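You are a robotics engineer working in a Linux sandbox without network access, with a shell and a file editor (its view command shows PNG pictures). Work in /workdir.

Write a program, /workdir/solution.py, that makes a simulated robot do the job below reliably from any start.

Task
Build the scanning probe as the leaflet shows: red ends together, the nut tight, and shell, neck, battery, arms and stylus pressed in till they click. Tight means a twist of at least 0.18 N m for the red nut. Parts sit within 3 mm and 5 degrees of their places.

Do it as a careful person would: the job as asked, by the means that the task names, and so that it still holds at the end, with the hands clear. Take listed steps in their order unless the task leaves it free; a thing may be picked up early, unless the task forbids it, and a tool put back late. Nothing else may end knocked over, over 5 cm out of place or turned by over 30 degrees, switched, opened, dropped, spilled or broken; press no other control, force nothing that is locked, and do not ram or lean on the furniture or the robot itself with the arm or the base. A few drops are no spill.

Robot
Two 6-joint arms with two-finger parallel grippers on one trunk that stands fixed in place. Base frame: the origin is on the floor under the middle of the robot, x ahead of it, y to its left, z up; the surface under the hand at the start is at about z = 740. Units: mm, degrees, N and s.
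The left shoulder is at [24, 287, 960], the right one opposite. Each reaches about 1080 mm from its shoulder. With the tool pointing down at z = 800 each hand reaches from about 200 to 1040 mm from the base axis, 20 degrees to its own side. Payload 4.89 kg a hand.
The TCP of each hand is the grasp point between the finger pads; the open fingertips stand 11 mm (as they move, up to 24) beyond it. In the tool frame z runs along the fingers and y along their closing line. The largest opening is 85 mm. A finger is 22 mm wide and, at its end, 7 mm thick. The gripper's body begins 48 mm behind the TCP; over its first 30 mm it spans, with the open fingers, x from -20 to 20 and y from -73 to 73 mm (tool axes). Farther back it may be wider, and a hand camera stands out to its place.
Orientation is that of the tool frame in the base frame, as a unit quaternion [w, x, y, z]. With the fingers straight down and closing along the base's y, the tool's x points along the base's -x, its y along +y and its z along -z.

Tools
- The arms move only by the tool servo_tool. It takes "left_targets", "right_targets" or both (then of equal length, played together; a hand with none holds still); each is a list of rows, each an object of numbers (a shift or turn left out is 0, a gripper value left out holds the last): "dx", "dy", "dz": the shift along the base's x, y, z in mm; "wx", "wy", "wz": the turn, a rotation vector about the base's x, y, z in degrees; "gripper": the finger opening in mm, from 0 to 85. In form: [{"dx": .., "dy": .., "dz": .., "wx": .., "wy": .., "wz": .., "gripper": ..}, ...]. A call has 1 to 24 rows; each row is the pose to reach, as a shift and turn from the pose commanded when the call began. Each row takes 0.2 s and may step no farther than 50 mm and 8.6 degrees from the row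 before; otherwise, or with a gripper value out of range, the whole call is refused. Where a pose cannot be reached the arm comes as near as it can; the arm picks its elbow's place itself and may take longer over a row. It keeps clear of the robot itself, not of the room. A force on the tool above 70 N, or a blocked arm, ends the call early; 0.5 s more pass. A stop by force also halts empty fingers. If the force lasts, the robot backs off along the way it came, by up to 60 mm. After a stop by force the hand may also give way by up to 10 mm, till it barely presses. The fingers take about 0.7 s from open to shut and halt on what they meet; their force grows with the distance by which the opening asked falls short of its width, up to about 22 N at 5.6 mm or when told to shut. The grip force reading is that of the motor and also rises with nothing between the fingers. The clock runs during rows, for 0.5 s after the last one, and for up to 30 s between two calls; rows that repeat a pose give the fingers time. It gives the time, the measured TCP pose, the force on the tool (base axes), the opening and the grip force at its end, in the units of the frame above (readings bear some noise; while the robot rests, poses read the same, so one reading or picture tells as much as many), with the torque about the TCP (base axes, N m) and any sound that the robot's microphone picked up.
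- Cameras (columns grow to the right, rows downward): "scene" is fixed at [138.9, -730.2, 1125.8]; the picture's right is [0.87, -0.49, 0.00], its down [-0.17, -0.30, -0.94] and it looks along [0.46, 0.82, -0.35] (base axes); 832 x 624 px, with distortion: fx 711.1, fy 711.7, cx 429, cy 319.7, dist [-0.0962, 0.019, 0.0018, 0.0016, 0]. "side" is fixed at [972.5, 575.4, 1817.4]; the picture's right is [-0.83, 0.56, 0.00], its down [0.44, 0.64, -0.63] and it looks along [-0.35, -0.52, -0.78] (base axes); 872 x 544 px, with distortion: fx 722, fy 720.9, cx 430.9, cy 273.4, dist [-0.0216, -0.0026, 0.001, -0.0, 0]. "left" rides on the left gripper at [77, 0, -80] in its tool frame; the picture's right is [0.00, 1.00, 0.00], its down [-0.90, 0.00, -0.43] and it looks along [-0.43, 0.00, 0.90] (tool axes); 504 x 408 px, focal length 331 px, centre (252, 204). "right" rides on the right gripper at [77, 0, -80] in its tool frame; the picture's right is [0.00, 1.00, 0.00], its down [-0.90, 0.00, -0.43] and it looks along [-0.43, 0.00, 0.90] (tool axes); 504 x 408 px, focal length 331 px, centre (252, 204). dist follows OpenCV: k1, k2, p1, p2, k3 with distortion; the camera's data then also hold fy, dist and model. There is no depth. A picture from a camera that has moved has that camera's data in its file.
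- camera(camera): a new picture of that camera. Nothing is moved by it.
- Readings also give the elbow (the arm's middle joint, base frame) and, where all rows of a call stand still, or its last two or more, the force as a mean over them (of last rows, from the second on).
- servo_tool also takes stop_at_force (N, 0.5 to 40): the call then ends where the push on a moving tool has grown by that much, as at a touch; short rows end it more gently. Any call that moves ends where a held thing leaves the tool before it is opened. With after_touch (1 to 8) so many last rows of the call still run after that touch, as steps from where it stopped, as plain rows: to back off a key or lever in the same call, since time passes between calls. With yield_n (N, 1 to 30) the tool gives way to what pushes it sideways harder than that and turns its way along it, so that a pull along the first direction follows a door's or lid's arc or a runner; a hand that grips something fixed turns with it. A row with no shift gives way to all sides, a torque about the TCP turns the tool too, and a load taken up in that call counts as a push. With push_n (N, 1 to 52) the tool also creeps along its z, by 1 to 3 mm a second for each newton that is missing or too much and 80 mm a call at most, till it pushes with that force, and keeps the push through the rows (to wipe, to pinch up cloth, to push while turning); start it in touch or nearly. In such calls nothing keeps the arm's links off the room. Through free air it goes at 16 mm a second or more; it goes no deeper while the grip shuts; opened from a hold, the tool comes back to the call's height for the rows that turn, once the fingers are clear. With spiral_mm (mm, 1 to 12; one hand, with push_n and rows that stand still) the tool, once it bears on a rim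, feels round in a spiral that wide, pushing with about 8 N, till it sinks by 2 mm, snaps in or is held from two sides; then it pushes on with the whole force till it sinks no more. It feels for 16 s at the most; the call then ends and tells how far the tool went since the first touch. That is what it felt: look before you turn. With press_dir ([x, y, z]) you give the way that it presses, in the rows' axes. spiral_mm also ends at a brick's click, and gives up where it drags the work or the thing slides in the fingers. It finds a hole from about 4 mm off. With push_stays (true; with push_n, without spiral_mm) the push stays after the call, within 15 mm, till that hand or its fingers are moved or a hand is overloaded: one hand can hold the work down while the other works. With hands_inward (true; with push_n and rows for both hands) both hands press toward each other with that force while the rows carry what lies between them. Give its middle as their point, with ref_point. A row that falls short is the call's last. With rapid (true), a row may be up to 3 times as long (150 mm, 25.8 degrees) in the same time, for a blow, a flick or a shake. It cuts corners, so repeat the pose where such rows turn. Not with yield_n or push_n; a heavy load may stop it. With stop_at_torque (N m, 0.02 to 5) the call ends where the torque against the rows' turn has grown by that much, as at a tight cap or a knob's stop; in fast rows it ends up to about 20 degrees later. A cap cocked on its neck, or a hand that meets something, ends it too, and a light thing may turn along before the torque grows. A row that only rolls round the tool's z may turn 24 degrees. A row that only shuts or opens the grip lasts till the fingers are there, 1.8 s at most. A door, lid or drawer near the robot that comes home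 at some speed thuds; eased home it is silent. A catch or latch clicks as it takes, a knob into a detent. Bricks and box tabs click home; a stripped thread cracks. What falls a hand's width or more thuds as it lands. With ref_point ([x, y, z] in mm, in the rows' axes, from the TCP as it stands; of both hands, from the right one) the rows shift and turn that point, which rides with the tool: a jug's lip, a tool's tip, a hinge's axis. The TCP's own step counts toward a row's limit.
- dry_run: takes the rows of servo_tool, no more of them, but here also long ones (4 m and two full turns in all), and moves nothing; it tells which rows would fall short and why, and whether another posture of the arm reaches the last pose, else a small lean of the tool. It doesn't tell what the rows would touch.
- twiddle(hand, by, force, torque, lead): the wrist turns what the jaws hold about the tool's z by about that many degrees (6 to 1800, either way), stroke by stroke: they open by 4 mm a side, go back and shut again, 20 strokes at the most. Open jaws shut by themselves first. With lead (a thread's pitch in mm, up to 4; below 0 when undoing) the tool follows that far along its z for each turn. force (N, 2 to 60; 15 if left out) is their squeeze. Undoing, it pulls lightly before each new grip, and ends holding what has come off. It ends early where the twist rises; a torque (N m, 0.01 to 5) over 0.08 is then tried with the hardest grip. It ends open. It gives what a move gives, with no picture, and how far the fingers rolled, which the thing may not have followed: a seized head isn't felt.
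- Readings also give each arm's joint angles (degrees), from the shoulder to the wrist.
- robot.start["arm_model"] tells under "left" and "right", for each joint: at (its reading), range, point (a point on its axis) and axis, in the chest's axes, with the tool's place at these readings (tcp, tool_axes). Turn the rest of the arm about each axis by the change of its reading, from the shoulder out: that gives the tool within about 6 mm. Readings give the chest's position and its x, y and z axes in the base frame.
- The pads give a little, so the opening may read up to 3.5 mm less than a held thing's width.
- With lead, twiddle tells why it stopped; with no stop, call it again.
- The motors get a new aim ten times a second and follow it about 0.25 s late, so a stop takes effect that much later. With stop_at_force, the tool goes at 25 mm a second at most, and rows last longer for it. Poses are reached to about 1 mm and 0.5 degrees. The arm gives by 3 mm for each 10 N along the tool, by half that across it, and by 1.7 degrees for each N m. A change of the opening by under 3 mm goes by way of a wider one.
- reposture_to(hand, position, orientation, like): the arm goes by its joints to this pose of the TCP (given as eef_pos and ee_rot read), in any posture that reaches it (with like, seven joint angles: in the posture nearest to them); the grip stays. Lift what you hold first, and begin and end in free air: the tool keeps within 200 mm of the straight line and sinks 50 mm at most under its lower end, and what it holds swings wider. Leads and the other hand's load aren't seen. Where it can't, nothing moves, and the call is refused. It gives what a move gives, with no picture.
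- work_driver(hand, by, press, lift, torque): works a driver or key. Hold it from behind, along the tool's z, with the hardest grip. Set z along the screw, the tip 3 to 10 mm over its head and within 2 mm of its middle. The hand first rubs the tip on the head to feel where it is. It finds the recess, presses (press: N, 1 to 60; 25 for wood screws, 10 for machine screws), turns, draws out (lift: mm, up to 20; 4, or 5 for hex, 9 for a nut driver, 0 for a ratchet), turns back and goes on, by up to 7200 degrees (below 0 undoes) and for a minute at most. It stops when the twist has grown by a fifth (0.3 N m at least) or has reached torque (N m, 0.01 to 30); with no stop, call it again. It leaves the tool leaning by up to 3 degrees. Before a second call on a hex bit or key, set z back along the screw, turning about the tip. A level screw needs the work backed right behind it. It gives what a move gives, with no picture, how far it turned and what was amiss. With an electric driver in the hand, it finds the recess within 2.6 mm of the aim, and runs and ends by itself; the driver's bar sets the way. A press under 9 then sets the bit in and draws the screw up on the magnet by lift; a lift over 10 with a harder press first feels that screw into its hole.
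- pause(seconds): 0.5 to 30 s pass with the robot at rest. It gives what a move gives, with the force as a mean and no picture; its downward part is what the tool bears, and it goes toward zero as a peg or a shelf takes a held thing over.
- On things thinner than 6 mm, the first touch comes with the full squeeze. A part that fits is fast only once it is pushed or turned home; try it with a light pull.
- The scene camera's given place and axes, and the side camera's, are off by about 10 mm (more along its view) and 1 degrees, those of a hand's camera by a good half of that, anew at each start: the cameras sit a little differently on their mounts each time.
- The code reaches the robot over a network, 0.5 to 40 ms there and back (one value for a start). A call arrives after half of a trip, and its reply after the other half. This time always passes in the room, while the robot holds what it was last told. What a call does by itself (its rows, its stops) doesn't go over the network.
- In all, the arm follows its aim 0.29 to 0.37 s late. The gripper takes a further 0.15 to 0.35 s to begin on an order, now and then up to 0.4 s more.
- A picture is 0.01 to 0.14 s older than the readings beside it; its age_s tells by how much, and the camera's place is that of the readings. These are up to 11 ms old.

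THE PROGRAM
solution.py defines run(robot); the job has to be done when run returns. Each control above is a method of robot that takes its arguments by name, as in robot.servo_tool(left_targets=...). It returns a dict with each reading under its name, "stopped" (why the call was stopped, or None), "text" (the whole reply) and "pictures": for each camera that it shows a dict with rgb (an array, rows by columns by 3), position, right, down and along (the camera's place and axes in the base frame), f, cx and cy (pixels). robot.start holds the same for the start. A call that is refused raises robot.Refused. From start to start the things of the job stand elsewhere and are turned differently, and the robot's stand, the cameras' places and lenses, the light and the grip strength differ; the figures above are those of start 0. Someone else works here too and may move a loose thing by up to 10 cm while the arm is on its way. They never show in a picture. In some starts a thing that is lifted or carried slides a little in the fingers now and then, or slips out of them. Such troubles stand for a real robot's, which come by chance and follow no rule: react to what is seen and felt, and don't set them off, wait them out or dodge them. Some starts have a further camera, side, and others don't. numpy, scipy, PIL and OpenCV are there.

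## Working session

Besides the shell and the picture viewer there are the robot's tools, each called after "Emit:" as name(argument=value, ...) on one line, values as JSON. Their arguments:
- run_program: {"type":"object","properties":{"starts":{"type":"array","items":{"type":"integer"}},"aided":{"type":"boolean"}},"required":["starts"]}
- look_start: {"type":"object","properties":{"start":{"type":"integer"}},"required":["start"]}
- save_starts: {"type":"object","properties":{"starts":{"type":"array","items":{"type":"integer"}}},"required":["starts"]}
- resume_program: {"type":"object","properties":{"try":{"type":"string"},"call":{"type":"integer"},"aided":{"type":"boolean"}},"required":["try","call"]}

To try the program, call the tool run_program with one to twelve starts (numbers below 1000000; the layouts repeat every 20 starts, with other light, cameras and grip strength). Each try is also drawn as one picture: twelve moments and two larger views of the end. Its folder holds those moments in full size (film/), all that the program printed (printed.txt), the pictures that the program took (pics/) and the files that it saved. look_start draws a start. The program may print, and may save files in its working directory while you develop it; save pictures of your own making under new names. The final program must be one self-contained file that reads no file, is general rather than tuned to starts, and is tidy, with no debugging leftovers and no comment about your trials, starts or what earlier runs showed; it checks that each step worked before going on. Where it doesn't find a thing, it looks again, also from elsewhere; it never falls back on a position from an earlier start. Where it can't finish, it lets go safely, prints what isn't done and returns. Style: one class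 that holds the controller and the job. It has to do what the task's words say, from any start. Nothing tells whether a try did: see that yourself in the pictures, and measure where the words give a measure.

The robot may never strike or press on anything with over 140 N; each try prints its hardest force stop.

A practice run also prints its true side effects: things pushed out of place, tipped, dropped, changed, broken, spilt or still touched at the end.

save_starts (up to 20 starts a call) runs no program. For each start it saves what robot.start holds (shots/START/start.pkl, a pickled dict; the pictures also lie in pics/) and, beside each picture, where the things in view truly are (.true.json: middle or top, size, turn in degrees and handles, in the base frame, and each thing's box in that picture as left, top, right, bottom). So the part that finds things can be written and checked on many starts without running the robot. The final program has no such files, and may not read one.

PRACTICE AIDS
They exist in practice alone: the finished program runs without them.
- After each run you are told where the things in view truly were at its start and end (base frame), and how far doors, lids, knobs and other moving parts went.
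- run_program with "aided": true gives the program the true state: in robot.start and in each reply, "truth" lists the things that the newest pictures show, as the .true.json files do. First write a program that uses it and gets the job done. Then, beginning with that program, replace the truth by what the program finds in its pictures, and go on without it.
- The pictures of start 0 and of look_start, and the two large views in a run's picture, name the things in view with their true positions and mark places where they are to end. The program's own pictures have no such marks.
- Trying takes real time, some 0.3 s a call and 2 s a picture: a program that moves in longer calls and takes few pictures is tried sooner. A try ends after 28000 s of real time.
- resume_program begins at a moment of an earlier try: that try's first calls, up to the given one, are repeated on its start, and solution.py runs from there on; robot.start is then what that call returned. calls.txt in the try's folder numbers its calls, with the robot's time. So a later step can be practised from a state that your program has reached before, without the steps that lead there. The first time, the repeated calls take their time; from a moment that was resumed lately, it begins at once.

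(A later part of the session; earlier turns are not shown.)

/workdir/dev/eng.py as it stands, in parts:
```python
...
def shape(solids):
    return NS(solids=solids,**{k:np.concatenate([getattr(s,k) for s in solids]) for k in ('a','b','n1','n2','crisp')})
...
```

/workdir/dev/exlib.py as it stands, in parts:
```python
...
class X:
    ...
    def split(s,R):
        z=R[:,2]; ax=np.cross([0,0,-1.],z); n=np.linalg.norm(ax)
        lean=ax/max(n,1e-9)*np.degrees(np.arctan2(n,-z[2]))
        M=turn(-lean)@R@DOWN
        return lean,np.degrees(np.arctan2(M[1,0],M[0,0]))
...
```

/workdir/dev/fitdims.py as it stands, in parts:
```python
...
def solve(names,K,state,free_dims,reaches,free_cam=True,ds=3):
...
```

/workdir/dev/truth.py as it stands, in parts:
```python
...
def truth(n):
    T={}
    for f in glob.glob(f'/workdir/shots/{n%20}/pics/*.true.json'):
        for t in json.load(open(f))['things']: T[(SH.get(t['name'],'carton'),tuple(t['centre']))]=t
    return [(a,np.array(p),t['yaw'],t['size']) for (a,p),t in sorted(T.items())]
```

```bash
mkdir -p /workdir/dev/src; cd /workdir/dev/src; cat > a_head.py <<'E'
"""Builds the scanning probe of the leaflet, working from the two hand cameras and from touch.

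Poses are 4 x 4 matrices in the base frame (mm, degrees). A part is modelled as a few convex
solids. It is found by matching the colours of that model and measured by matching its edges.
"""
from types import SimpleNamespace as Record

import cv2
import numpy as np
from numpy.linalg import inv, norm
from scipy.spatial import cKDTree
from scipy.spatial.transform import Rotation

TABLE = 740.0
SIDE = {"left": 1, "right": -1}
UP = np.array([0.0, 0.0, 1.0])
LYING = (0, 90, 0)
STIFFNESS = 2.5  # N for each mm that the hand is held back from its aim
BARE, PLAIN, DARK, RED, BLUE, GREEN, YELLOW, ANY = range(1, 9)

# How far a fit may shift and turn a pose, along and about x, y and z.
ON_TABLE = (5, 5, 0.05, 0.02, 0.02, 5)
IN_FINGERS = (1.0, 0.3, 0.5, 0.3, 1.0, 1.0)


def pose(at=(0, 0, 0), spin=(0, 0, 0)):
    matrix = np.eye(4)
    matrix[:3, :3] = Rotation.from_rotvec(np.array(spin, float), degrees=True).as_matrix()
    matrix[:3, 3] = at
    return matrix


def turned(yaw, at=(0, 0, 0)):
    return pose(at, (0, 0, yaw))


def pointing(at, yaw, lean=0):
    """A tool pose with the fingers down; a lean below 0 tips the hand toward its camera's side."""
    return turned(yaw, at) @ pose(spin=(0, 180 + lean, 0))


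def shifted(matrix, by):
    return pose(by) @ matrix


def moved(matrix, points):
    return np.asarray(points) @ matrix[:3, :3].T + matrix[:3, 3]


def spin_of(matrix):
    return Rotation.from_matrix(matrix[:3, :3]).as_rotvec(degrees=True)


def yaw_of(matrix):
    return np.degrees(np.arctan2(matrix[1, 0], matrix[0, 0]))


def apart(first, second):
    """The distance and the angle between two poses."""
    return norm(first[:3, 3] - second[:3, 3]), norm(spin_of(inv(first) @ second))


def wrapped(angle):
    return (angle + 180) % 360 - 180


def unit(vectors):
    return vectors / np.maximum(norm(vectors, axis=-1, keepdims=True), 1e-12)


def ramp(values, zero, one):
    return np.clip((values - zero) / (one - zero), 0, 1)


def grid(xs, ys):
    return np.stack(np.meshgrid(xs, ys, indexing="ij"), -1).reshape(-1, 2)


def finger_reach(width):
    """How far the fingertips stand beyond the TCP at this opening."""
    return 24 - 57 * (1 - np.sqrt(1 - (width / 114 - 0.1) ** 2))


def rectangle(length, width, corner=0.0):
    x, y, cut = length / 2, width / 2, max(corner, 0.01)
    half = np.array([(x, y - cut), (x - cut, y), (cut - x, y), (-x, y - cut)])
    return np.r_[half, -half]


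def circle(radius):
    angles = np.radians(np.arange(0, 360, 15))
    return np.c_[np.cos(angles), np.sin(angles)] * radius * 1.005


def loft(sections, at=(0, 0, 0), spin=(0, 0, 0), top=PLAIN, side=ANY, creases=()):
    """A convex solid through (outline, height) sections; the edges of crease sections always show."""
    frame = pose(at, spin)
    rings = moved(frame, [np.c_[outline, np.full(len(outline), z)] for outline, z in sections])
    following = np.roll(rings, -1, 1)
    walls = unit(np.cross(following[1:] - rings[:-1], rings[1:] - following[:-1]))
    lid = np.broadcast_to(frame[:3, 2], rings[:1].shape)
    faces = np.r_[-lid, walls, lid]
    edges = np.stack([np.r_[rings, rings[:-1]], np.r_[following, rings[1:]],
                      np.r_[faces[:-1], walls], np.r_[faces[1:], np.roll(walls, 1, 1)]], 2)
    creased = np.zeros(edges.shape[:2], bool)
    creased[list(creases)] = True
    corners = rings.reshape(-1, 3)
    normals = np.r_[walls.reshape(-1, 3), -lid[0, :1], lid[0, :1]]
    return Record(corners=corners, edges=edges.reshape(-1, 4, 3), creased=creased.ravel(), normals=normals,
                  levels=(corners @ normals.T).max(0), top=top, side=side)


def bevelled(outline, low, high, bevel, foot, **looks):
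    sections = [(outline(0), low + foot), (outline(0), high - bevel)]
    return loft([(outline(foot), low)] * (foot > 0) + sections + [(outline(bevel), high)] * (bevel > 0), **looks)


def box(length, width, low, high, bevel=0.0, foot=0.0, corner=0.0, **looks):
    return bevelled(lambda inset: rectangle(length - 2 * inset, width - 2 * inset, corner - inset),
                    low, high, bevel, foot, **looks)


def rod(radius, low, high, bevel=0.0, foot=0.0, **looks):
    return bevelled(lambda inset: circle(radius - inset), low, high, bevel, foot, **looks)


def decal(outline, height, **looks):
    return loft([(outline, height), (outline, height + 0.02)], **looks)


def from_above(tips, width, yaws=(0,)):
    """Grasps with the fingertips this high over the part's underside."""
    return [Record(pose=pointing((0, 0, tips + finger_reach(width)), yaw), width=width) for yaw in yaws]


def from_behind(x, depth, width):
    """A leaning grasp on a lying rod, with the fingers' lower corner at x and this far under the axis."""
    return [Record(pose=pointing((x, 0, -depth), 0, -30) @ pose((-11, 0, -finger_reach(width))), width=width)]


def kind(solids, grasps, seats, depth, sides=1, clear=None, clicks=False, cue=None, rest=(0, 0, 0), stand=(),
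         way_in=-UP):
    """A kind of part: it looks alike from so many sides, meets its socket's rim depth short of its seat,
    is free of everything at clear, and waits on its stand (if any) in the pose rest."""
    return Record(solids=solids, grasps=grasps, seats=seats, depth=depth, sides=sides, clear=clear or depth,
                  clicks=clicks, cue=cue, rest=pose(rest), stand=list(stand), way_in=np.array(way_in, float))


NECK_X, HUB_Z = -32.3, 123.6
HALF_HUB, ARM_Z = 22.9, HUB_Z + 11
KINDS = {
    "camera": kind(
        [box(30, 30, 0, 28.8, 1.4, 1.4, 1.4), rod(9, 28.8, 30.4, top=BLUE, side=BLUE)],
        from_above(12, 30), [pose((42.1, 0, 21.2))], 7, sides=4, cue=BLUE),
    "board": kind(
        [box(4.1, 33.8, 0, 32, 0.6, 0.6, 0.6, top=GREEN, side=GREEN), box(4.5, 14, 13.8, 26, top=ANY)],
        from_above(13, 4, [90]), [pose((0, 0, 21.2))], 9, sides=2, cue=GREEN, rest=(0, 0, 4),
        stand=[box(39.7, 47.9, -4, 0.9), box(11.2, 41.4, 0.9, 9.7, side=PLAIN)]),
    "shell": kind(
        [box(139.6, 55.4, 0, 43.9, 2.1),
         box(34.5, 34.5, 43.9, 51.5, at=(-32.5, 0, 0), creases=[1]),
         decal(rectangle(29.6, 29.6), 51.3, at=(-32.5, 0, 0)),
         box(55, 40.7, 43.9, 49.8, at=(35, 0, 0), top=ANY, creases=[1]),
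         decal(rectangle(51, 35.7), 49.6, at=(35, 0, 0)),
         box(17.4, 24.1, 9, 33.2, 0.9, 0.9, 0.9, at=(76.5, 0, 0), top=RED, side=RED),
         decal(circle(3.6), 85.2, at=(0, 0, 21.2), spin=LYING)],
        from_above(15, 56, [0, 180]), [pose((0, 0, 16))], 5.3, clear=38, clicks=True),
    "stylus": kind(
        [rod(3, -9.6, 0, 0.8, spin=LYING),
         loft([(circle(2.8), -44), (circle(8.1), -37.6), (circle(8.1), -10.3), (circle(7.5), -9.6)], spin=LYING),
         rod(1.6, -76, -44, spin=LYING, top=ANY),
         rod(2.8, -78.7, -73.2, 1.5, 1.5, spin=LYING, top=RED, side=RED)],
        from_behind(-26.6, 4.5, 16), [turned(180, (75.6, 0, 37.2))], 9.6, clicks=True, rest=(30, 0, 24.2),
        stand=[box(31, 39, -24.2, -20, at=(-24, 0, 0))], way_in=(1, 0, 0)),
    "arm": kind(
        [rod(3.9, -11.4, 0, 0.6, spin=LYING),
         loft([(circle(6.7), -23.1), (circle(8.9), -13.1), (circle(8.4), -11.4)], spin=LYING, top=DARK, side=DARK),
         rod(6.7, -70.9, -23.1, spin=LYING, top=DARK, side=DARK),
         rod(8.7, -91.1, -70.9, 0.7, 0.7, spin=LYING, top=ANY)]
        + [rod(4.6, 8, 8.9, at=(-82, 0, 0), spin=(roll, 0, 0), top=ANY) for roll in (0, 90, 180, 270)],
        from_behind(-52.7, 13, 14),
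        [turned(yaw, (NECK_X, 0, ARM_Z)) @ pose((11.4 - HALF_HUB, 0, 0)) for yaw in (270, 0, 90, 180)],
        11.4, clicks=True, cue=DARK, rest=(46, 0, 23.4), stand=[box(49, 38, -23.4, -19, at=(-46, 0, 0))],
        way_in=(1, 0, 0)),
    "nut": kind(
        [rod(13.5, 5.5, 16.8, 1, 1, top=RED, side=RED), decal(circle(4.2), 16.8, top=DARK),
         rod(8.4, 0, 5.5, 0, 0.9, top=ANY)],
        from_above(4, 27), [pose((NECK_X, 0, HUB_Z + 22))], 14, sides=12, cue=RED),
    "laser": kind(
        [rod(10.8, 0, 27.8, 0, 1.7, top=YELLOW, side=ANY), rod(10.7, 27.8, 30.3, top=RED, side=RED)],
        from_above(12, 22), [pose((-43, 0, 21.2))], 7, sides=12, cue=RED),
    "base": kind(
        [box(140.2, 56.2, 0, 16.4, 0.8, 4.2, 3.4, top=ANY), box(131.1, 47.1, 16.4, 21.4, 1.5),
         rod(14.6, 21.4, 28.1, 0.6, at=(-43, 0, 0)), decal(circle(11.5), 27.9, at=(-43, 0, 0)),
         box(10.8, 41, 21.4, 30.3, creases=[1]), decal(rectangle(6.6, 36.3), 30.3),
         box(37, 37, 21.4, 28, at=(42.1, 0, 0)), decal(rectangle(32.6, 32.6), 27.8, at=(42.1, 0, 0))],
        from_above(3, 56, [0, 180]), [pose()], 0),
    "hub": kind(
        [box(45.6, 45.6, 0, 22.2, creases=[1]), decal(rectangle(11.7, 11.7), 22.2, top=DARK)]
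        + [decal(circle(4.3), HALF_HUB, at=(0, 0, 10.9), spin=spin_of(turned(yaw) @ pose(spin=LYING)))
           for yaw in (0, 90, 180, 270)],
        from_above(5, 46), [pose((NECK_X, 0, HUB_Z))], 20, sides=4, clear=38),
    "battery": kind(
        [box(47.9, 34.1, 0, 26.9, 2.3, 1.8, 3.1), box(48.7, 34.9, 18.8, 21.4, corner=3.1, top=ANY)],
        from_above(10, 34), [pose((35, 0, 59.5))], 6, sides=2, clicks=True),
    "neck": kind(
        [box(28.1, 28.1, 0, 10.8, 1.9, 1.9, 1.9, top=DARK, side=DARK), rod(14.3, 10.8, 64.7, 1.6, top=ANY, side=DARK),
         box(10.9, 10.9, 64.7, 84, 1, 0, 1, top=ANY), rod(3.8, 84, 100.5, 0.7)],
        from_above(35, 28), [pose((NECK_X, 0, 59.5))], 7.5, sides=4, clicks=True, cue=DARK),
}
E
cat > b_see.py <<'E'
    # ---- Pictures ----

    def look(self, hand):
        return self.view_of(hand, self.robot.camera(camera=hand)["pictures"][hand])

    @staticmethod
    def camera_pose(picture):
        matrix = pose(picture["position"])
        left, _, right = np.linalg.svd(np.c_[picture["right"], picture["down"], picture["along"]])
        matrix[:3, :3] = left @ right
        return matrix

    def view_of(self, hand, picture):
        camera = self.camera_pose(picture)
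        tool = camera @ inv(self.mount[hand])
        half, tip = self.opening(hand) / 2, finger_reach(self.opening(hand))
        fingers = [box(thick, out - half, -80, tip - back, at=(0, side * (out + half) / 2, 0))
                   for side in (1, -1) for thick, out, back in ((24, half + 9, 0), (29, half + 17, 18),
                                                                (32, half + 40, 36), (40, 85, 52))]
        return Record(hand=hand, rgb=picture["rgb"].astype(np.float32), camera=camera, tool=tool, focal=picture["f"],
                      centre=np.array([picture["cx"], picture["cy"]]) - 0.5, colours=None,
                      sharp=cv2.GaussianBlur(picture["rgb"].astype(np.float32), (0, 0), 0.6),
                      fingers=Record(pose=tool, solids=fingers))

    def eye(self, view):
        return view.camera @ self.mount_error[view.hand]

    def project(self, view, points):
        seen = moved(inv(self.eye(view)), points)
        return seen[..., :2] / np.maximum(seen[..., 2:], 5) * view.focal + view.centre

    @staticmethod
    def tones(view):
        """Brightness, blueness and greenness of each pixel, as logarithms."""
        mix = np.float32([[1 / 3, 1 / 3, 1 / 3], [-1, 0, 1], [-0.5, 1, -0.5]])
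        return np.log(view.sharp + 6) @ mix.T

    def colours(self, view):
        """How well each pixel shows each colour, judged against the table; the frame and fingers are unknown."""
        if view.colours is None:
            tones, tint = self.tones(view), self.tint[view.hand]
            blue, green = tones[..., 1] - tint[0], tones[..., 2] - tint[1]
            light = tones[..., 0] - np.percentile(tones[..., 0][np.abs(blue) <= max(0.06, np.abs(blue).min())], 60)
            maps = np.ones((ANY + 1,) + light.shape, np.float32)
            maps[BARE] = ramp(np.abs(blue), 0.2, 0.1) * ramp(np.abs(green), 0.12, 0.06) * ramp(light, -1.2, -0.8)
            maps[PLAIN] = ramp(blue, -0.1, -0.2) * ramp(blue, -0.9, -0.7) * ramp(np.abs(green), 0.2, 0.1)
            maps[DARK] = ramp(light, -0.3, -0.7)
            maps[RED] = cv2.dilate(ramp(blue, -0.6, -0.9) * ramp(green, -0.05, -0.15), None)
            maps[BLUE] = ramp(blue, 0.05, 0.2)
            maps[GREEN] = cv2.dilate(ramp(green, 0.08, 0.2) * ramp(blue, -0.9, -0.7), None)
            maps[YELLOW] = ramp(green, 0.05, 0.15) * ramp(blue, -0.6, -0.8)
            unknown = np.ones(light.shape, np.uint8)
            unknown[1:-1, 1:-1] = 0
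            for solid in view.fingers.solids:
                self.paint(unknown, self.project(view, moved(view.tool, solid.corners)), 1)
            maps[:, unknown > 0] = 0.25
            view.colours = maps
        return view.colours

    @staticmethod
    def paint(image, points, value):
        cv2.fillConvexPoly(image, cv2.convexHull(np.int32(np.round(points * 4))), value, shift=2)

    @staticmethod
    def sample(image, pixels, *layer):
        columns = np.clip(np.rint(pixels[..., 0]).astype(int), 0, image.shape[-1] - 1)
        rows = np.clip(np.rint(pixels[..., 1]).astype(int), 0, image.shape[-2] - 1)
        return image[(*layer, rows, columns)]

    # ---- Finding things by their colours ----

    def probes(self, view, bodies, middle):
        """Pixels at which the bodies should show each colour, with a band of bare table round them."""
        cell = 1.5 * view.focal / norm(middle - view.camera[:3, 3])
        layers = []
        for body in bodies:
            for solid in body.solids + body.stand:
                corners = moved(body.pose, solid.corners)
                height = corners[:, 2]
                upper = height >= height.max() - max(0.2 * np.ptp(height), 0.1)
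                layers.append((height.max(), self.project(view, corners) / cell, upper, solid))
        everything = np.concatenate([layer[1] for layer in layers])
        origin = everything.min(0) - 6
        label = np.zeros(np.clip(np.ptp(everything, axis=0)[::-1].astype(int) + 13, 1, 400), np.uint8)
        for _, outline, upper, solid in sorted(layers, key=lambda layer: layer[0]):
            self.paint(label, outline - origin, solid.side)
            self.paint(label, outline[upper] - origin, solid.top)
        gap = cv2.distanceTransform(np.uint8(label == 0), cv2.DIST_L2, 3)
        label[(gap > 1.2) & (gap < 4)] = BARE
        found = {colour: np.argwhere(label == colour)[:, ::-1] for colour in range(BARE, ANY)}
        return {colour: (cells[np.linspace(0, len(cells) - 1, min(len(cells), 60)).astype(int)] + origin) * cell
                for colour, cells in found.items() if len(cells) > 3}

    def sweep(self, view, bodies, spots, yaws):
        """The best of these places and turns for bodies that are given round the origin, with its score."""
        maps, best = self.colours(view), Record(score=0.0, spot=spots[0], yaw=yaws[0], view=view)
        centre, level = spots.mean(0), TABLE + 0.7 * (self.outline(bodies)[:, 2].max())
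        middle = np.r_[centre, level]
        shifts = self.project(view, np.c_[spots, np.full(len(spots), level)]) - self.project(view, middle)
        for yaw in yaws:
            probes = self.probes(view, self.placed(bodies, turned(yaw, np.r_[centre, TABLE])), middle)
            shares = [self.sample(maps, shifts[:, None] + pixels, colour).mean(1) for colour, pixels in probes.items()]
            scores = np.prod(shares, 0) ** (2 / max(len(shares), 2))
            if scores.max() > best.score:
                best = Record(score=scores.max(), spot=spots[scores.argmax()], yaw=yaw, view=view)
        return best

    def search(self, views, bodies, sides, cue, taken, count=1):
        """The likeliest poses, clear of the taken bodies, for bodies that are given round the origin."""
        step = max(10.0, 600 / norm(self.outline(bodies)[:, :2], axis=1).max()) if sides < 12 else 360
        yaws = np.linspace(0, 360 / sides, int(np.ceil(360 / sides / step)), endpoint=False)
        level = TABLE + 0.7 * self.outline(bodies)[:, 2].max()
        spots = grid(np.arange(200, 1080, 3.0), np.arange(-650, 650, 3.0))
        spots = spots[~self.covered(taken, spots, 3)]
        rough = []
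        for view in views:
            maps = self.colours(view)
            shows = cv2.blur(maps[cue] if cue else 1 - maps[BARE], (3, 3)) * (maps[ANY] > 0.5)
            inland = cv2.distanceTransform(np.uint8(maps[BARE] < 0.5), cv2.DIST_L2, 3)
            shows[inland > 45 * view.focal / (view.camera[2, 3] - TABLE)] = 0
            seeds = spots[self.sample(shows, self.project(view, np.c_[spots, np.full(len(spots), level)])) > 0.4]
            tiles = (seeds // 70) @ (1, 100)
            rough += [self.sweep(view, bodies, seeds[tiles == tile], yaws)
                      for tile in np.unique(tiles) if (tiles == tile).sum() > 3]
        fine, near = [], grid(np.arange(-6, 7, 1.5), np.arange(-6, 7, 1.5))
        for match in sorted(rough, key=lambda match: -match.score)[:6 + 6 * count]:
            turns = np.linspace(-0.6, 0.6, 7) * step if sides < 12 else np.zeros(1)
            fine.append(self.sweep(match.view, bodies, match.spot + near, match.yaw + turns))
        best = []
        for match in sorted(fine, key=lambda match: -match.score):
            if all(norm(match.spot - other.spot) > 30 for other in best):
                match.pose = turned(match.yaw, np.r_[match.spot, TABLE])
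                best.append(match)
        return best[:count]

    @staticmethod
    def body(name, at, on_stand=False):
        return Record(name=name, kind=KINDS[name], solids=KINDS[name].solids, pose=at, match=0.0,
                      stand=KINDS[name].stand if on_stand else [])

    @staticmethod
    def placed(bodies, motion):
        return [Record(**{**vars(body), "pose": motion @ body.pose}) for body in bodies]

    @staticmethod
    def outline(bodies):
        """Points along all edges of the bodies and their stands."""
        points = [np.zeros((0, 3))]
        for body in bodies:
            ends = np.concatenate([solid.edges[:, :2] for solid in body.solids + body.stand])
            long = ends[norm(ends[:, 1] - ends[:, 0], axis=1) > 10]
            between = np.linspace(long[:, 0], long[:, 1], 12).reshape(-1, 3)
            points.append(moved(body.pose, np.r_[ends[::3, 0], between]))
        return np.concatenate(points)

    def covered(self, bodies, spots, margin):
        """Which of the spots on the table lie under one of the bodies."""
        under = np.zeros(len(spots), bool)
        for body in bodies:
            hull = cv2.convexHull(np.float32(self.outline([body])[:, :2]))
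            low, high = hull.min((0, 1)) - margin, hull.max((0, 1)) + margin
            for index in np.flatnonzero(((spots > low) & (spots < high)).all(1)):
                under[index] |= cv2.pointPolygonTest(hull, tuple(map(float, spots[index])), True) > -margin
        return under

    # ---- Measuring things by their edges ----

    def hidden(self, body, points, eye, inset):
        """Which of the points the body hides from the eye, with its solids shrunk by inset."""
        points, eye = moved(inv(body.pose), points), moved(inv(body.pose), eye)
        rays, hides = unit(points - eye), np.zeros(len(points), bool)
        for solid in body.solids + getattr(body, "stand", []):
            middle = solid.corners.mean(0)
            near = ~hides & (norm(np.cross(rays, middle - eye), axis=1) < norm(solid.corners - middle, axis=1).max() - inset)
            here = points[near] @ solid.normals.T - solid.levels + inset
            there = solid.normals @ eye - solid.levels + inset
            cross = here / np.where(np.abs(here - there) < 1e-9, 1e-9, here - there)
            enter = np.where(here > 0, np.where(there > 0, 2, cross), 0).max(1)
            hides[near] = enter < np.where((there > 0) & (here <= 0), cross, 1).min(1)
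        return hides

    def trace(self, view, body, others):
        """Points, three pixels apart, on the body's edges that the picture should show."""
        eye = self.eye(view)[:3, 3]
        edges = np.concatenate([solid.edges for solid in body.solids])
        facing = np.einsum("efk,ek->ef", edges[:, 2:], moved(inv(body.pose), eye) - edges[:, 0]) > 0
        creased = np.concatenate([solid.creased for solid in body.solids])
        ends = edges[(facing[:, 0] != facing[:, 1]) | (creased & facing[:, 0]), :2]
        runs = np.diff(self.project(view, moved(body.pose, ends)), axis=1)[:, 0]
        lengths = np.minimum(norm(runs, axis=1), 600)
        stations = np.arange(1.5, lengths.sum(), 3)
        edge = np.searchsorted(np.cumsum(lengths), stations)
        back = ((np.cumsum(lengths)[edge] - stations) / lengths[edge])[:, None]
        points = ends[edge, 0] * back + ends[edge, 1] * (1 - back)
        world = moved(body.pose, points)
        pixels = self.project(view, world)
        seen = ((pixels > 4) & (pixels < 2 * view.centre - 4)).all(1)
        for other in [view.fingers] + others + [body]:
            seen[seen] = ~self.hidden(other, world[seen], eye, 0.25 if other is body else -0.7)
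        return Record(view=view, body=body, points=points[seen], pixels=pixels[seen], along=unit(runs[edge[seen]]))

    @staticmethod
    def snap(trace, reach):
        """Finds, across each traced point, the nearest strong edge within reach pixels."""
        trace.across = trace.along[:, ::-1] * (-1, 1)
        offsets = np.arange(-reach - 1, reach + 1.01, 0.25)
        line = trace.pixels[:, None] + offsets[:, None] * trace.across[:, None]
        profile = np.mean([cv2.remap(trace.view.sharp, np.float32(line + aside * trace.along[:, None]), None,
                                     cv2.INTER_CUBIC, borderMode=cv2.BORDER_REPLICATE) for aside in (-1, 0, 1)], 0)
        slope, offsets = norm(profile[:, 4:] - profile[:, :-4], axis=2), offsets[3:-3]
        before, here, after = slope[:, :-2], slope[:, 1:-1], slope[:, 2:]
        merit = ((here >= before) & (here > after)) * here * np.exp(-(1.06 * offsets / reach) ** 2)
        peak = np.arange(len(merit)), merit.argmax(1)
        bend = np.minimum(before[peak] - 2 * here[peak] + after[peak], -1e-6)
        trace.offset = offsets[peak[1]] + 0.25 * np.clip(0.5 * (before[peak] - after[peak]) / bend, -1, 1)
        contrast = here[peak] / np.sqrt(np.maximum(profile.mean((1, 2)), 25) / 100)
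        trace.weight = ramp(contrast, 4, 16) * (merit[peak] > 0)
        trace.found = trace.pixels + trace.offset[:, None] * trace.across
        return trace

    def measure(self, views, bodies, others, reach):
        traces = [self.trace(view, body, [other for other in bodies + others if other is not body])
                  for view in views for body in bodies]
        return [self.snap(trace, reach) for trace in traces if len(trace.points)]

    def residuals(self, trace, frame):
        """How far the found edges lie off the model, and how that grows as the body or the camera moves."""
        eye, world = self.eye(trace.view), moved(trace.body.pose, trace.points)
        seen = moved(inv(eye), world)
        slant = (seen[:, :2] / seen[:, 2:] * trace.across).sum(1)
        by_seen = np.c_[trace.across, -slant] * trace.view.focal / seen[:, 2:]
        by_frame = by_seen @ eye[:3, :3].T @ frame[:3, :3]
        by_body = np.c_[by_frame, np.radians(np.cross(moved(inv(frame), world), by_frame))]
        by_camera = np.c_[-by_seen, np.radians(np.cross(by_seen, seen))]
        return ((self.project(trace.view, world) - trace.found) * trace.across).sum(1), by_body, by_camera

    @staticmethod
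    def trust(trace, errors, scale):
        weights = trace.weight / (1 + (errors / scale) ** 2) ** 2
        return weights / (1 + weights.sum() / 150)

    def fit(self, views, bodies, slack=ON_TABLE, frame=None, others=(), reaches=(6, 3, 2)):
        """Moves the bodies, as one, onto their edges; returns the share of those that the pictures bear out."""
        frame = pose(bodies[0].pose[:3, 3]) if frame is None else frame
        starts, change, prior = [body.pose for body in bodies], np.zeros(6), np.array(slack, float) ** -2
        for reach in reaches:
            traces = self.measure(views, bodies, list(others), reach)
            for scale in (reach / 2, reach / 3, reach / 4):
                curvature, slope = np.diag(prior), prior * change
                for trace in traces:
                    errors, growth, _ = self.residuals(trace, frame)
                    weighted = growth.T * self.trust(trace, errors, scale)
                    curvature, slope = curvature + weighted @ growth, slope + weighted @ errors
                change = change - np.linalg.solve(curvature, slope)
                for body, start in zip(bodies, starts):
                    body.pose = frame @ pose(change[:3], change[3:]) @ inv(frame) @ start
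        hits = sum(((trace.weight > 0.3) & (np.abs(self.residuals(trace, frame)[0]) < 0.8)).sum() for trace in traces)
        return hits / (sum(len(trace.points) for trace in traces) + 10)

    def adjust_mount(self, hand, traces):
        """Finds the camera's true place on the hand, and those of the traced bodies, from all traces together."""
        bodies = list({id(trace.body): trace.body for trace in traces}.values())
        columns = {id(body): 6 + 6 * index + np.arange(6) for index, body in enumerate(bodies)}
        prior = np.r_[(5, 5, 8, 1, 1, 1), np.tile(ON_TABLE, len(bodies))] ** -2.0
        for scale in (30, 10, 3, 1, 0.6, 0.6):
            curvature, slope = np.diag(prior), np.zeros(len(prior))
            for trace in traces:
                errors, by_body, by_camera = self.residuals(trace, pose(trace.body.pose[:3, 3]))
                growth, index = np.c_[by_camera, by_body], np.r_[:6, columns[id(trace.body)]]
                weighted = growth.T * self.trust(trace, errors, scale)
                curvature[np.ix_(index, index)] += weighted @ growth
                slope[index] += weighted @ errors
            change = -np.linalg.solve(curvature, slope)
            self.mount_error[hand] = self.mount_error[hand] @ pose(change[:3], change[3:6])
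            for body in bodies:
                shift, spin = change[columns[id(body)]].reshape(2, 3)
                body.pose = pose(body.pose[:3, 3] + shift * (1, 1, 0), spin * UP) @ pose(-body.pose[:3, 3]) @ body.pose
E
cat > /workdir/dev/mk.sh <<'E'
#!/bin/sh
cd /workdir/dev/src
{ cat a_head.py; echo; echo; cat c_class.py; for f in b_see.py d_move.py e_job.py; do [ -f $f ] && { echo; cat $f; }; done; [ -f f_run.py ] && { echo; echo; cat f_run.py; }; } > ../probe.py
E
chmod +x /workdir/dev/mk.sh
cat > c_class.py <<'E'
class ProbeBuilder:
    """The controller and the job."""

    def __init__(self, robot):
        self.robot, self.state = robot, robot.start
        self.mount = {hand: inv(self.tool(hand)) @ self.camera_pose(robot.start["pictures"][hand]) for hand in SIDE}
        self.mount_error = {hand: pose() for hand in SIDE}
        self.tint = {}

    def tool(self, hand):
        w, x, y, z = self.state[hand + "_ee_rot"]
        return pose(self.state[hand + "_eef_pos"], Rotation.from_quat((x, y, z, w)).as_rotvec(degrees=True))

    def opening(self, hand):
        return self.state[hand + "_width"]
E
/workdir/dev/mk.sh; cd ..; cat > t_find.py <<'E'
import sys,time,pickle; from probe import *; from truth import truth
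np.set_printoptions(precision=1,suppress=True,linewidth=200)
def make(s):
    st=pickle.load(open(f'/workdir/shots/{s%20}/start.pkl','rb')); b=ProbeBuilder(Record(start=st)); return b
def load(b,path,h):
    P,l=pickle.load(open(path,'rb')); b.state=l; return b.view_of(h,P)
def tint(b,views):
    for h in SIDE:
        t=np.concatenate([b.tones(v)[::4,::4,1:].reshape(-1,2) for v in views if v.hand==h]); m=np.percentile(t[:,0],70)
        b.tint[h]=np.median(t[np.abs(t[:,0]-m)<0.08],0)
if __name__=='__main__':
  for s in map(int,sys.argv[1:]):
    b=make(s); views=[load(b,f'/workdir/runs/010_start{s}/s{k}_{h}.pkl',h) for k in range(4) for h in SIDE]; tint(b,views)
    T=truth(s); taken=[]; out=[]; t0=time.time()
    for name,k in KINDS.items():
        n=4 if name=='arm' else 1; t1=time.time()
        ms=b.search(views,[b.body(name,k.rest,True)],k.sides,k.cue,taken,n+1)
        for m in ms[:n]:
            bd=b.body(name,m.pose@k.rest,True); taken.append(bd); o=b.outline([b.body(name,bd.pose)]); o=moved(inv(bd.pose),o); c=moved(bd.pose,(o.min(0)+o.max(0))/2)
            e,ty=min((norm(p[:2]-c[:2]),y) for a,p,y,_ in T if a==name)
            ty+={'arm':0,'stylus':0}.get(name,0); ty=0 if name in('arm','stylus') else ty
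            per=360/k.sides; dy=(m.yaw-ty+per/2)%per-per/2 if k.sides<12 else 0
            out.append(f"{name[:4]} {m.score:.2f} e{e:.0f} a{dy:.0f}"+('!!!' if e>15 else ''))
        out[-1]+=f" ({ms[n].score:.2f})" if len(ms)>n else ''
    print(s,'|'.join(out),round(time.time()-t0,1))
E
python3 t_find.py 101 102 103
```

```text
101 came 0.85 e10 a6 (0.17)|boar 0.92 e15 a0 (0.07)|shel 0.87 e12 a0 (0.68)|styl 0.80 e12 a0 (0.75)|arm 0.80 e9 a0|arm 0.80 e11 a0|arm 0.77 e400 a-51!!!|arm 0.68 e377 a-59!!! (0.68)|nut 0.99 e12 a0 (0.53)|lase 0.98 e12 a0 (0.71)|base 1.00 e12 a0 (0.68)|hub 0.94 e12 a-2 (0.71)|batt 0.95 e11 a-1 (0.87)|neck 0.96 e7 a0 (0.63) 72.2
102 came 0.80 e13 a3 (0.14)|boar 0.96 e13 a0 (0.12)|shel 0.93 e13 a2 (0.64)|styl 0.85 e0 a0 (0.57)|arm 0.78 e3 a0|arm 0.77 e3 a0|arm 0.68 e225 a-121!!!|arm 0.67 e200 a149!!! (0.65)|nut 1.00 e15 a0 (0.50)|lase 0.99 e10 a0 (0.66)|base 1.00 e2 a176 (0.71)|hub 0.83 e4 a-7 (0.66)|batt 1.00 e10 a-1 (0.73)|neck 0.94 e10 a-0 (0.60) 75.5
103 came 0.81 e5 a-4 (0.12)|boar 0.92 e6 a0 (0.05)|shel 0.88 e4 a-2 (0.66)|styl 0.90 e5 a0 (0.52)|arm 0.81 e5 a0|arm 0.78 e5 a3|arm 0.69 e341 a98!!!|arm 0.63 e5 a0 (0.62)|nut 0.97 e7 a0 (0.60)|lase 0.99 e5 a0 (0.90)|base 1.00 e11 a179 (0.77)|hub 0.94 e6 a2 (0.68)|batt 0.98 e4 a-1 (0.79)|neck 0.73 e4 a15 (0.56) 81.1
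```

```bash
cd /workdir/dev; python3 -m cProfile -s tottime t_find.py 104 2>&1 | head -32 | cut -c1-200
```

```text
104 came 0.82 e8 a-4 (0.19)|boar 0.99 e4 a0 (0.10)|shel 0.91 e5 a-1 (0.60)|styl 0.76 e5 a2 (0.62)|arm 0.79 e1 a0|arm 0.76 e7 a0|arm 0.74 e345 a56!!!|arm 0.71 e379 a-116!!! (0.66)|nut 0.95 e4 a0 (0.46)
         26250823 function calls (26236185 primitive calls) in 93.437 seconds

   Ordered by: internal time

   ncalls  tottime  percall  cumtime  percall filename:lineno(function)
     1765   10.827    0.006   88.481    0.050 probe.py:322(sweep)
    34704   10.546    0.000   56.909    0.002 probe.py:300(probes)
   243001    7.060    0.000    7.060    0.000 {method 'nonzero' of 'numpy.ndarray' objects}
    93510    6.593    0.000   12.460    0.000 probe.py:292(sample)
  1210311    4.952    0.000    4.952    0.000 {method 'reduce' of 'numpy.ufunc' objects}
   469694    4.356    0.000    4.467    0.000 probe.py:46(moved)
   235648    3.838    0.000   13.374    0.000 probe.py:256(project)
   221836    3.202    0.000    4.388    0.000 _methods.py:98(_clip)
   235672    2.970    0.000    6.237    0.000 _linalg.py:557(inv)
   463996    2.724    0.000    8.565    0.000 probe.py:288(paint)
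   464069    2.160    0.000    2.160    0.000 {convexHull}
    34792    2.140    0.000    2.140    0.000 {distanceTransform}
    95474    1.916    0.000    2.778    0.000 function_base.py:26(linspace)
   463996    1.684    0.000    1.684    0.000 {fillConvexPoly}
   646594    1.642    0.000    1.642    0.000 {method 'astype' of 'numpy.ndarray' objects}
  1171765    1.413    0.000   15.987    0.000 fromnumeric.py:51(_wrapfunc)
    34975    1.360    0.000    1.849    0.000 probe.py:26(pose)
   242928    1.191    0.000    1.681    0.000 fromnumeric.py:41(_wrapit)
    41666    1.187    0.000    1.535    0.000 _index_tricks_impl.py:344(__getitem__)
    95189    1.185    0.000    2.831    0.000 _methods.py:117(_mean)
       18    1.057    0.059    1.057    0.059 numeric.py:171(ones)
   443483    0.922    0.000    0.922    0.000 getlimits.py:698(__init__)
   242928    0.914    0.000   11.082    0.000 numeric.py:625(argwhere)
   266670    0.838    0.000    2.568    0.000 _methods.py:234(_ptp)
   463996    0.826    0.000    0.826    0.000 {method 'round' of 'numpy.ndarray' objects}
  1698610    0.745    0.000    0.746    0.000 {built-in method builtins.getattr}
```

```bash
cd /workdir/dev/src; python3 - <<'E'
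import re
s=open('a_head.py').read()
s=s.replace('''clicks=False, cue=None, rest=(0, 0, 0), stand=(),
         way_in=-UP):''','''clicks=False, cue=None, rests=((0, 0, 0),),
         stand=(), way_in=-UP):''')
s=s.replace("and waits on its stand (if any) in the pose rest.","and its pieces wait at rests (on a stand, if any).")
s=s.replace("cue=cue, rest=pose(rest), stand","cue=cue, rests=[pose(rest) for rest in rests], stand")
s=s.replace("rest=(0, 0, 4),","rests=[(0, 0, 4)],").replace("rest=(30, 0, 24.2),","rests=[(30, 0, 24.2)],")
s=s.replace("cue=DARK, rest=(46, 0, 23.4), stand=[box(49, 38, -23.4, -19, at=(-46, 0, 0))],\n        way_in=(1, 0, 0)),","rests=[(46, 50.3 * place, 23.4) for place in (1.5, 0.5, -0.5, -1.5)],\n        stand=[box(49, 50, -23.4, -19, at=(-46, 0, 0))], way_in=(1, 0, 0)),")
open('a_head.py','w').write(s)
s=open('b_see.py').read()
a=s.index("    def probes("); b=s.index("    @staticmethod\n    def body(")
s=s[:a]+'''    def probes(self, view, bodies, middle):
        """Pixels at which the bodies should show each colour, with a band of bare table round them."""
        cell = 1.5 * view.focal / norm(middle - view.camera[:3, 3])
        solids = [(solid, moved(body.pose, solid.corners)) for body in bodies for solid in body.solids + body.stand]
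        solids.sort(key=lambda pair: pair[1][:, 2].max())
        cells = self.project(view, np.concatenate([corners for _, corners in solids])) / cell
        origin = cells.min(0) - 6
        label = np.zeros(np.clip(np.ptp(cells, axis=0)[::-1].astype(int) + 13, 1, 400), np.uint8)
        outlines = np.split(cells - origin, np.cumsum([len(corners) for _, corners in solids]))
        for (solid, corners), outline in zip(solids, outlines):
            low, high = corners[:, 2].min(), corners[:, 2].max()
            self.paint(label, outline, solid.side)
            self.paint(label, outline[corners[:, 2] >= high - max(0.2 * (high - low), 0.1)], solid.top)
        gap = cv2.distanceTransform(np.uint8(label == 0), cv2.DIST_L2, 3)
        label[(gap > 1.2) & (gap < 4)] = BARE
        cells = cv2.findNonZero(label).reshape(-1, 2)
        colours = label[cells[:, 1], cells[:, 0]]
        groups = {colour: cells[colours == colour] for colour in range(BARE, ANY)}
        return {colour: (group[::1 + len(group) // 60] + origin) * cell
                for colour, group in groups.items() if len(group) > 3}

    def sweep(self, view, bodies, level, spots, yaws):
        """The best of these places and turns for bodies that are given round the origin, with its score."""
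        maps, best = self.colours(view), Record(score=0.0, spot=spots[0], yaw=yaws[0], view=view)
        middle = np.r_[spots.mean(0), level]
        shifts = self.project(view, np.c_[spots, np.full(len(spots), level)]) - self.project(view, middle)
        for yaw in yaws:
            probes = self.probes(view, self.placed(bodies, turned(yaw, np.r_[middle[:2], TABLE])), middle)
            shares = [self.sample(maps, shifts[:, None] + pixels, colour).mean(1) for colour, pixels in probes.items()]
            scores = np.prod(shares, 0) ** (2 / max(len(shares), 2))
            if scores.max() > best.score:
                best = Record(score=scores.max(), spot=spots[scores.argmax()], yaw=yaw, view=view)
        return best

    def promising(self, view, bodies, cue):
        """Pixels that could be the bodies' middle: in a patch of a fitting size, with their colours nearby."""
        maps, outline = self.colours(view), np.float32(self.outline(bodies)[:, :2])
        scale = view.focal / (view.camera[2, 3] - TABLE)
        thing = cv2.morphologyEx(np.uint8((maps[BARE] < 0.5) & (maps[ANY] > 0.5)), cv2.MORPH_CLOSE, None)
        _, patches, sizes, _ = cv2.connectedComponentsWithStats(thing)
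        areas = sizes[:, cv2.CC_STAT_AREA] / scale ** 2
        good = ((areas > 0.3 * cv2.contourArea(cv2.convexHull(outline))) & (areas < 45000))[patches] & (thing > 0)
        window = (int(2.4 * scale * norm(outline, axis=1).max()),) * 2
        for colour in {solid.side for body in bodies for solid in body.solids} & {RED, BLUE, GREEN}:
            good &= cv2.blur(np.float32(maps[colour] > 0.5), window) > 1e-6
        return good & (maps[cue] > 0.5) if cue else good

    def search(self, views, bodies, sides, cue, taken):
        """The likeliest pose, clear of the taken bodies, for bodies that are given round the origin."""
        outline = self.outline(bodies)
        radius, level = norm(outline[:, :2], axis=1).max(), TABLE + 0.7 * outline[:, 2].max()
        step = max(15.0, 600 / radius) if sides < 12 else 0
        yaws = np.linspace(0, 360 / sides, int(np.ceil(360 / sides / step)) if step else 1, endpoint=False)
        pitch = np.clip(radius / 12, 3, 6)
        spots = grid(np.arange(200, 1080, pitch), np.arange(-650, 650, pitch))
        spots = spots[~self.covered(taken, spots, 8)]
        rough = []
        for view in views:
            pixels = self.project(view, np.c_[spots, np.full(len(spots), level)])
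            seeds = spots[self.sample(self.promising(view, bodies, cue), pixels)]
            tiles = (seeds // 90) @ (1, 100)
            rough += [self.sweep(view, bodies, level, seeds[tiles == tile], yaws)
                      for tile in np.unique(tiles) if (tiles == tile).sum() > 3]
        best, near = Record(score=0.0, bodies=[]), grid(np.arange(-6, 7, 1.5), np.arange(-6, 7, 1.5))
        for match in sorted(rough, key=lambda match: -match.score)[:6]:
            for flip in (0, 180) if sides == 1 else (0,):
                turns = match.yaw + flip + np.linspace(-0.6, 0.6, 7 if step else 1) * step
                fine = self.sweep(match.view, bodies, level, match.spot + near, turns)
                found = self.placed(bodies, turned(fine.yaw, np.r_[fine.spot, TABLE]))
                edges = self.fit([match.view], found, ON_TABLE if step else UNTURNED, others=taken, reaches=(4, 2))
                if fine.score * edges > best.score:
                    best = Record(score=fine.score * edges, bodies=found, colour=fine.score, edges=edges)
        return best

'''+s[b:]
open('b_see.py','w').write(s)
s=open('a_head.py').read()
s=s.replace("IN_FINGERS =","UNTURNED = (5, 5, 0.05, 0.02, 0.02, 0.02)\nIN_FINGERS =")
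open('a_head.py','w').write(s)
E
../mk.sh; cd ..; python3 - <<'E'
s=open('t_find.py').read()
a=s.index("    for name,k in KINDS")
s=s[:a]+'''    for name,k in KINDS.items():
        m=b.search(views,[b.body(name,r,True) for r in k.rests],k.sides,k.cue,taken)
        if not m.bodies: out.append(name+' NONE!!!'); continue
        taken+=m.bodies; bd=m.bodies[0]
        o=b.outline([b.body(name,pose())]); c=moved(bd.pose,(o.min(0)+o.max(0))/2)
        e,ty=min((norm(p[:2]-c[:2]),y) for a,p,y,_ in T if a==name)
        ty=0 if name in('arm','stylus') else ty
        per=360/k.sides; dy=(yaw_of(bd.pose)-ty+per/2)%per-per/2 if k.sides<12 else 0
        out.append(f"{name[:3]} {m.colour*100:.0f} {m.edges*100:.0f} e{e:.0f} a{dy:.0f}"+('!!!' if e>18 or abs(dy)>8 else ''))
    print(s,'|'.join(out),round(time.time()-t0,1))
'''
open('t_find.py','w').write(s)
E
python3 t_find.py 101 102 103 104 105 106 & python3 t_find.py 107 108 109 110 111 112; wait
```

```text
101 cam 82 76 e12 a-1|boa 90 55 e2 a-1|she 86 44 e12 a-0|sty 80 75 e10 a0|arm 86 82 e10 a-0|nut 98 77 e12 a0|las 100 71 e11 a0|bas 99 62 e11 a-1|hub 93 81 e11 a-0|bat 98 74 e9 a-0|nec 92 65 e12 a-5 56.9
102 cam 80 84 e9 a1|boa 96 67 e12 a-0|she 95 62 e12 a1|sty 83 75 e1 a1|arm 80 70 e3 a0|nut 95 76 e10 a0|las 98 78 e10 a0|bas 100 64 e12 a0|hub 84 75 e2 a0|bat 98 83 e13 a0|nec 94 71 e10 a3 89.3
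103 cam 79 74 e6 a-2|boa 86 69 e6 a-3|she 92 56 e6 a-1|sty 84 82 e5 a0|arm 86 83 e4 a-0|nut 97 76 e4 a0|las 98 74 e6 a0|bas 100 78 e5 a0|hub 93 86 e5 a0|bat 97 84 e6 a0|nec 73 49 e3 a-10!!! 43.5
104 cam 86 83 e7 a0|boa 92 71 e10 a0|she 95 73 e4 a0|sty 72 67 e6 a0|arm 84 41 e3 a0|nut 94 75 e4 a0|las 100 68 e5 a0|bas 100 61 e6 a-0|hub 86 73 e3 a0|bat 98 81 e7 a-0|nec 96 67 e6 a-1 49.4
105 cam 73 76 e5 a-0|boa 93 66 e8 a0|she 88 84 e7 a-0|sty 87 70 e2 a-0|arm 91 65 e2 a0|nut 94 77 e3 a0|las 98 73 e7 a0|bas 100 90 e6 a-1|hub 95 84 e1 a1|bat 98 72 e3 a-1|nec 96 70 e2 a9!!! 64.7
106 cam 76 66 e5 a-1|boa 90 54 e7 a0|she 84 51 e3 a0|sty 81 66 e3 a1|arm 85 56 e7 a0|nut 96 76 e8 a0|las 96 67 e9 a0|bas 100 49 e6 a-180!!!|hub 87 86 e7 a0|bat 98 74 e4 a1|nec 95 50 e8 a15!!! 72.5
107 cam 78 82 e3 a1|boa 95 71 e15 a-1|she 95 58 e4 a-0|sty 88 73 e3 a-0|arm 85 52 e7 a-0|nut 96 77 e13 a0|las 98 71 e5 a0|bas 100 65 e6 a0|hub 89 85 e7 a-1|bat 99 78 e9 a0|nec 96 73 e12 a1 63.6
108 cam 76 69 e5 a-2|boa 94 60 e4 a1|she 91 62 e4 a-0|sty 68 65 e9 a0|arm 75 80 e3 a0|nut 96 78 e5 a0|las 98 73 e7 a0|bas 100 64 e3 a1|hub 93 78 e3 a1|bat 99 71 e4 a-0|nec 92 51 e5 a36!!! 53.1
109 cam 81 82 e5 a-0|boa 86 58 e6 a1|she 86 67 e6 a2|sty 83 75 e2 a1|arm 80 75 e4 a1|nut 99 76 e3 a0|las 98 73 e8 a0|bas 100 86 e3 a1|hub 84 83 e3 a1|bat 95 88 e6 a1|nec 91 72 e6 a-1 78.0
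110 cam 83 73 e9 a1|boa 92 63 e7 a0|she 95 67 e6 a0|sty 55 64 e9 a1|arm 89 78 e5 a0|nut 92 75 e8 a0|las 100 69 e5 a0|bas 100 86 e4 a0|hub 79 85 e6 a0|bat 98 74 e4 a-1|nec 91 55 e6 a-31!!! 47.4
111 cam 82 79 e5 a0|boa 91 59 e3 a-0|she 90 74 e3 a0|sty 95 71 e5 a0|arm 87 89 e5 a-0|nut 100 76 e5 a0|las 98 69 e11 a0|bas 100 77 e5 a0|hub 92 82 e5 a-0|bat 97 79 e8 a-1|nec 98 73 e5 a-3 58.9
112 cam 72 79 e6 a2|boa 92 67 e9 a-0|she 91 69 e6 a0|sty 97 70 e3 a-0|arm 90 80 e5 a-0|nut 99 71 e7 a0|las 100 78 e6 a0|bas 97 81 e5 a0|hub 83 82 e5 a-0|bat 99 87 e5 a0|nec 89 58 e4 a-3 85.6
```

```bash
cd /workdir/dev; cat > /tmp/pf.py <<'E'
import sys; sys.path.insert(0,'/workdir/dev')
from t_find import *
s=109
b=make(s); views=[load(b,f'/workdir/runs/010_start{s}/s{k}_{h}.pkl',h) for k in range(4) for h in SIDE]; tint(b,views)
taken=[]; N=[0,0,0]; o=b.probes; f=b.fit
def p(*a): N[0]+=1; return o(*a)
def ff(*a,**k): t=time.time(); r=f(*a,**k); N[1]+=time.time()-t; return r
b.probes=p; b.fit=ff
for name,k in KINDS.items():
    t=time.time(); N[:]=0,0,0; m=b.search(views,[b.body(name,r,True) for r in k.rests],k.sides,k.cue,taken); taken+=m.bodies; print(name,round(time.time()-t,1),N[0],round(N[1],1))
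ims=[]
for v in views[2:6]:
    im=v.rgb.copy(); im[b.colours(v)[ANY]<0.5]+=(80,0,0); im[b.promising(v,[b.body('battery',pose())],None)]+=(0,80,0); ims.append(im)
cv2.imwrite('/tmp/m.png',np.hstack(ims)[...,::-1].clip(0,255))
E
python3 /tmp/pf.py
```

```text
camera 0.8 78 0.0
board 0.5 142 0.0
shell 10.3 4452 0.2
stylus 10.2 4572 0.1
arm 26.6 5772 0.9
nut 0.3 36 0.1
laser 0.3 32 0.1
base 12.9 6588 0.4
hub 6.9 1962 0.2
battery 8.8 3372 0.2
neck 0.7 285 0.2[ WARN:0@79.579] global loadsave.cpp:1063 imwrite_ Unsupported depth image for selected encoder is fallbacked to CV_8U.
```

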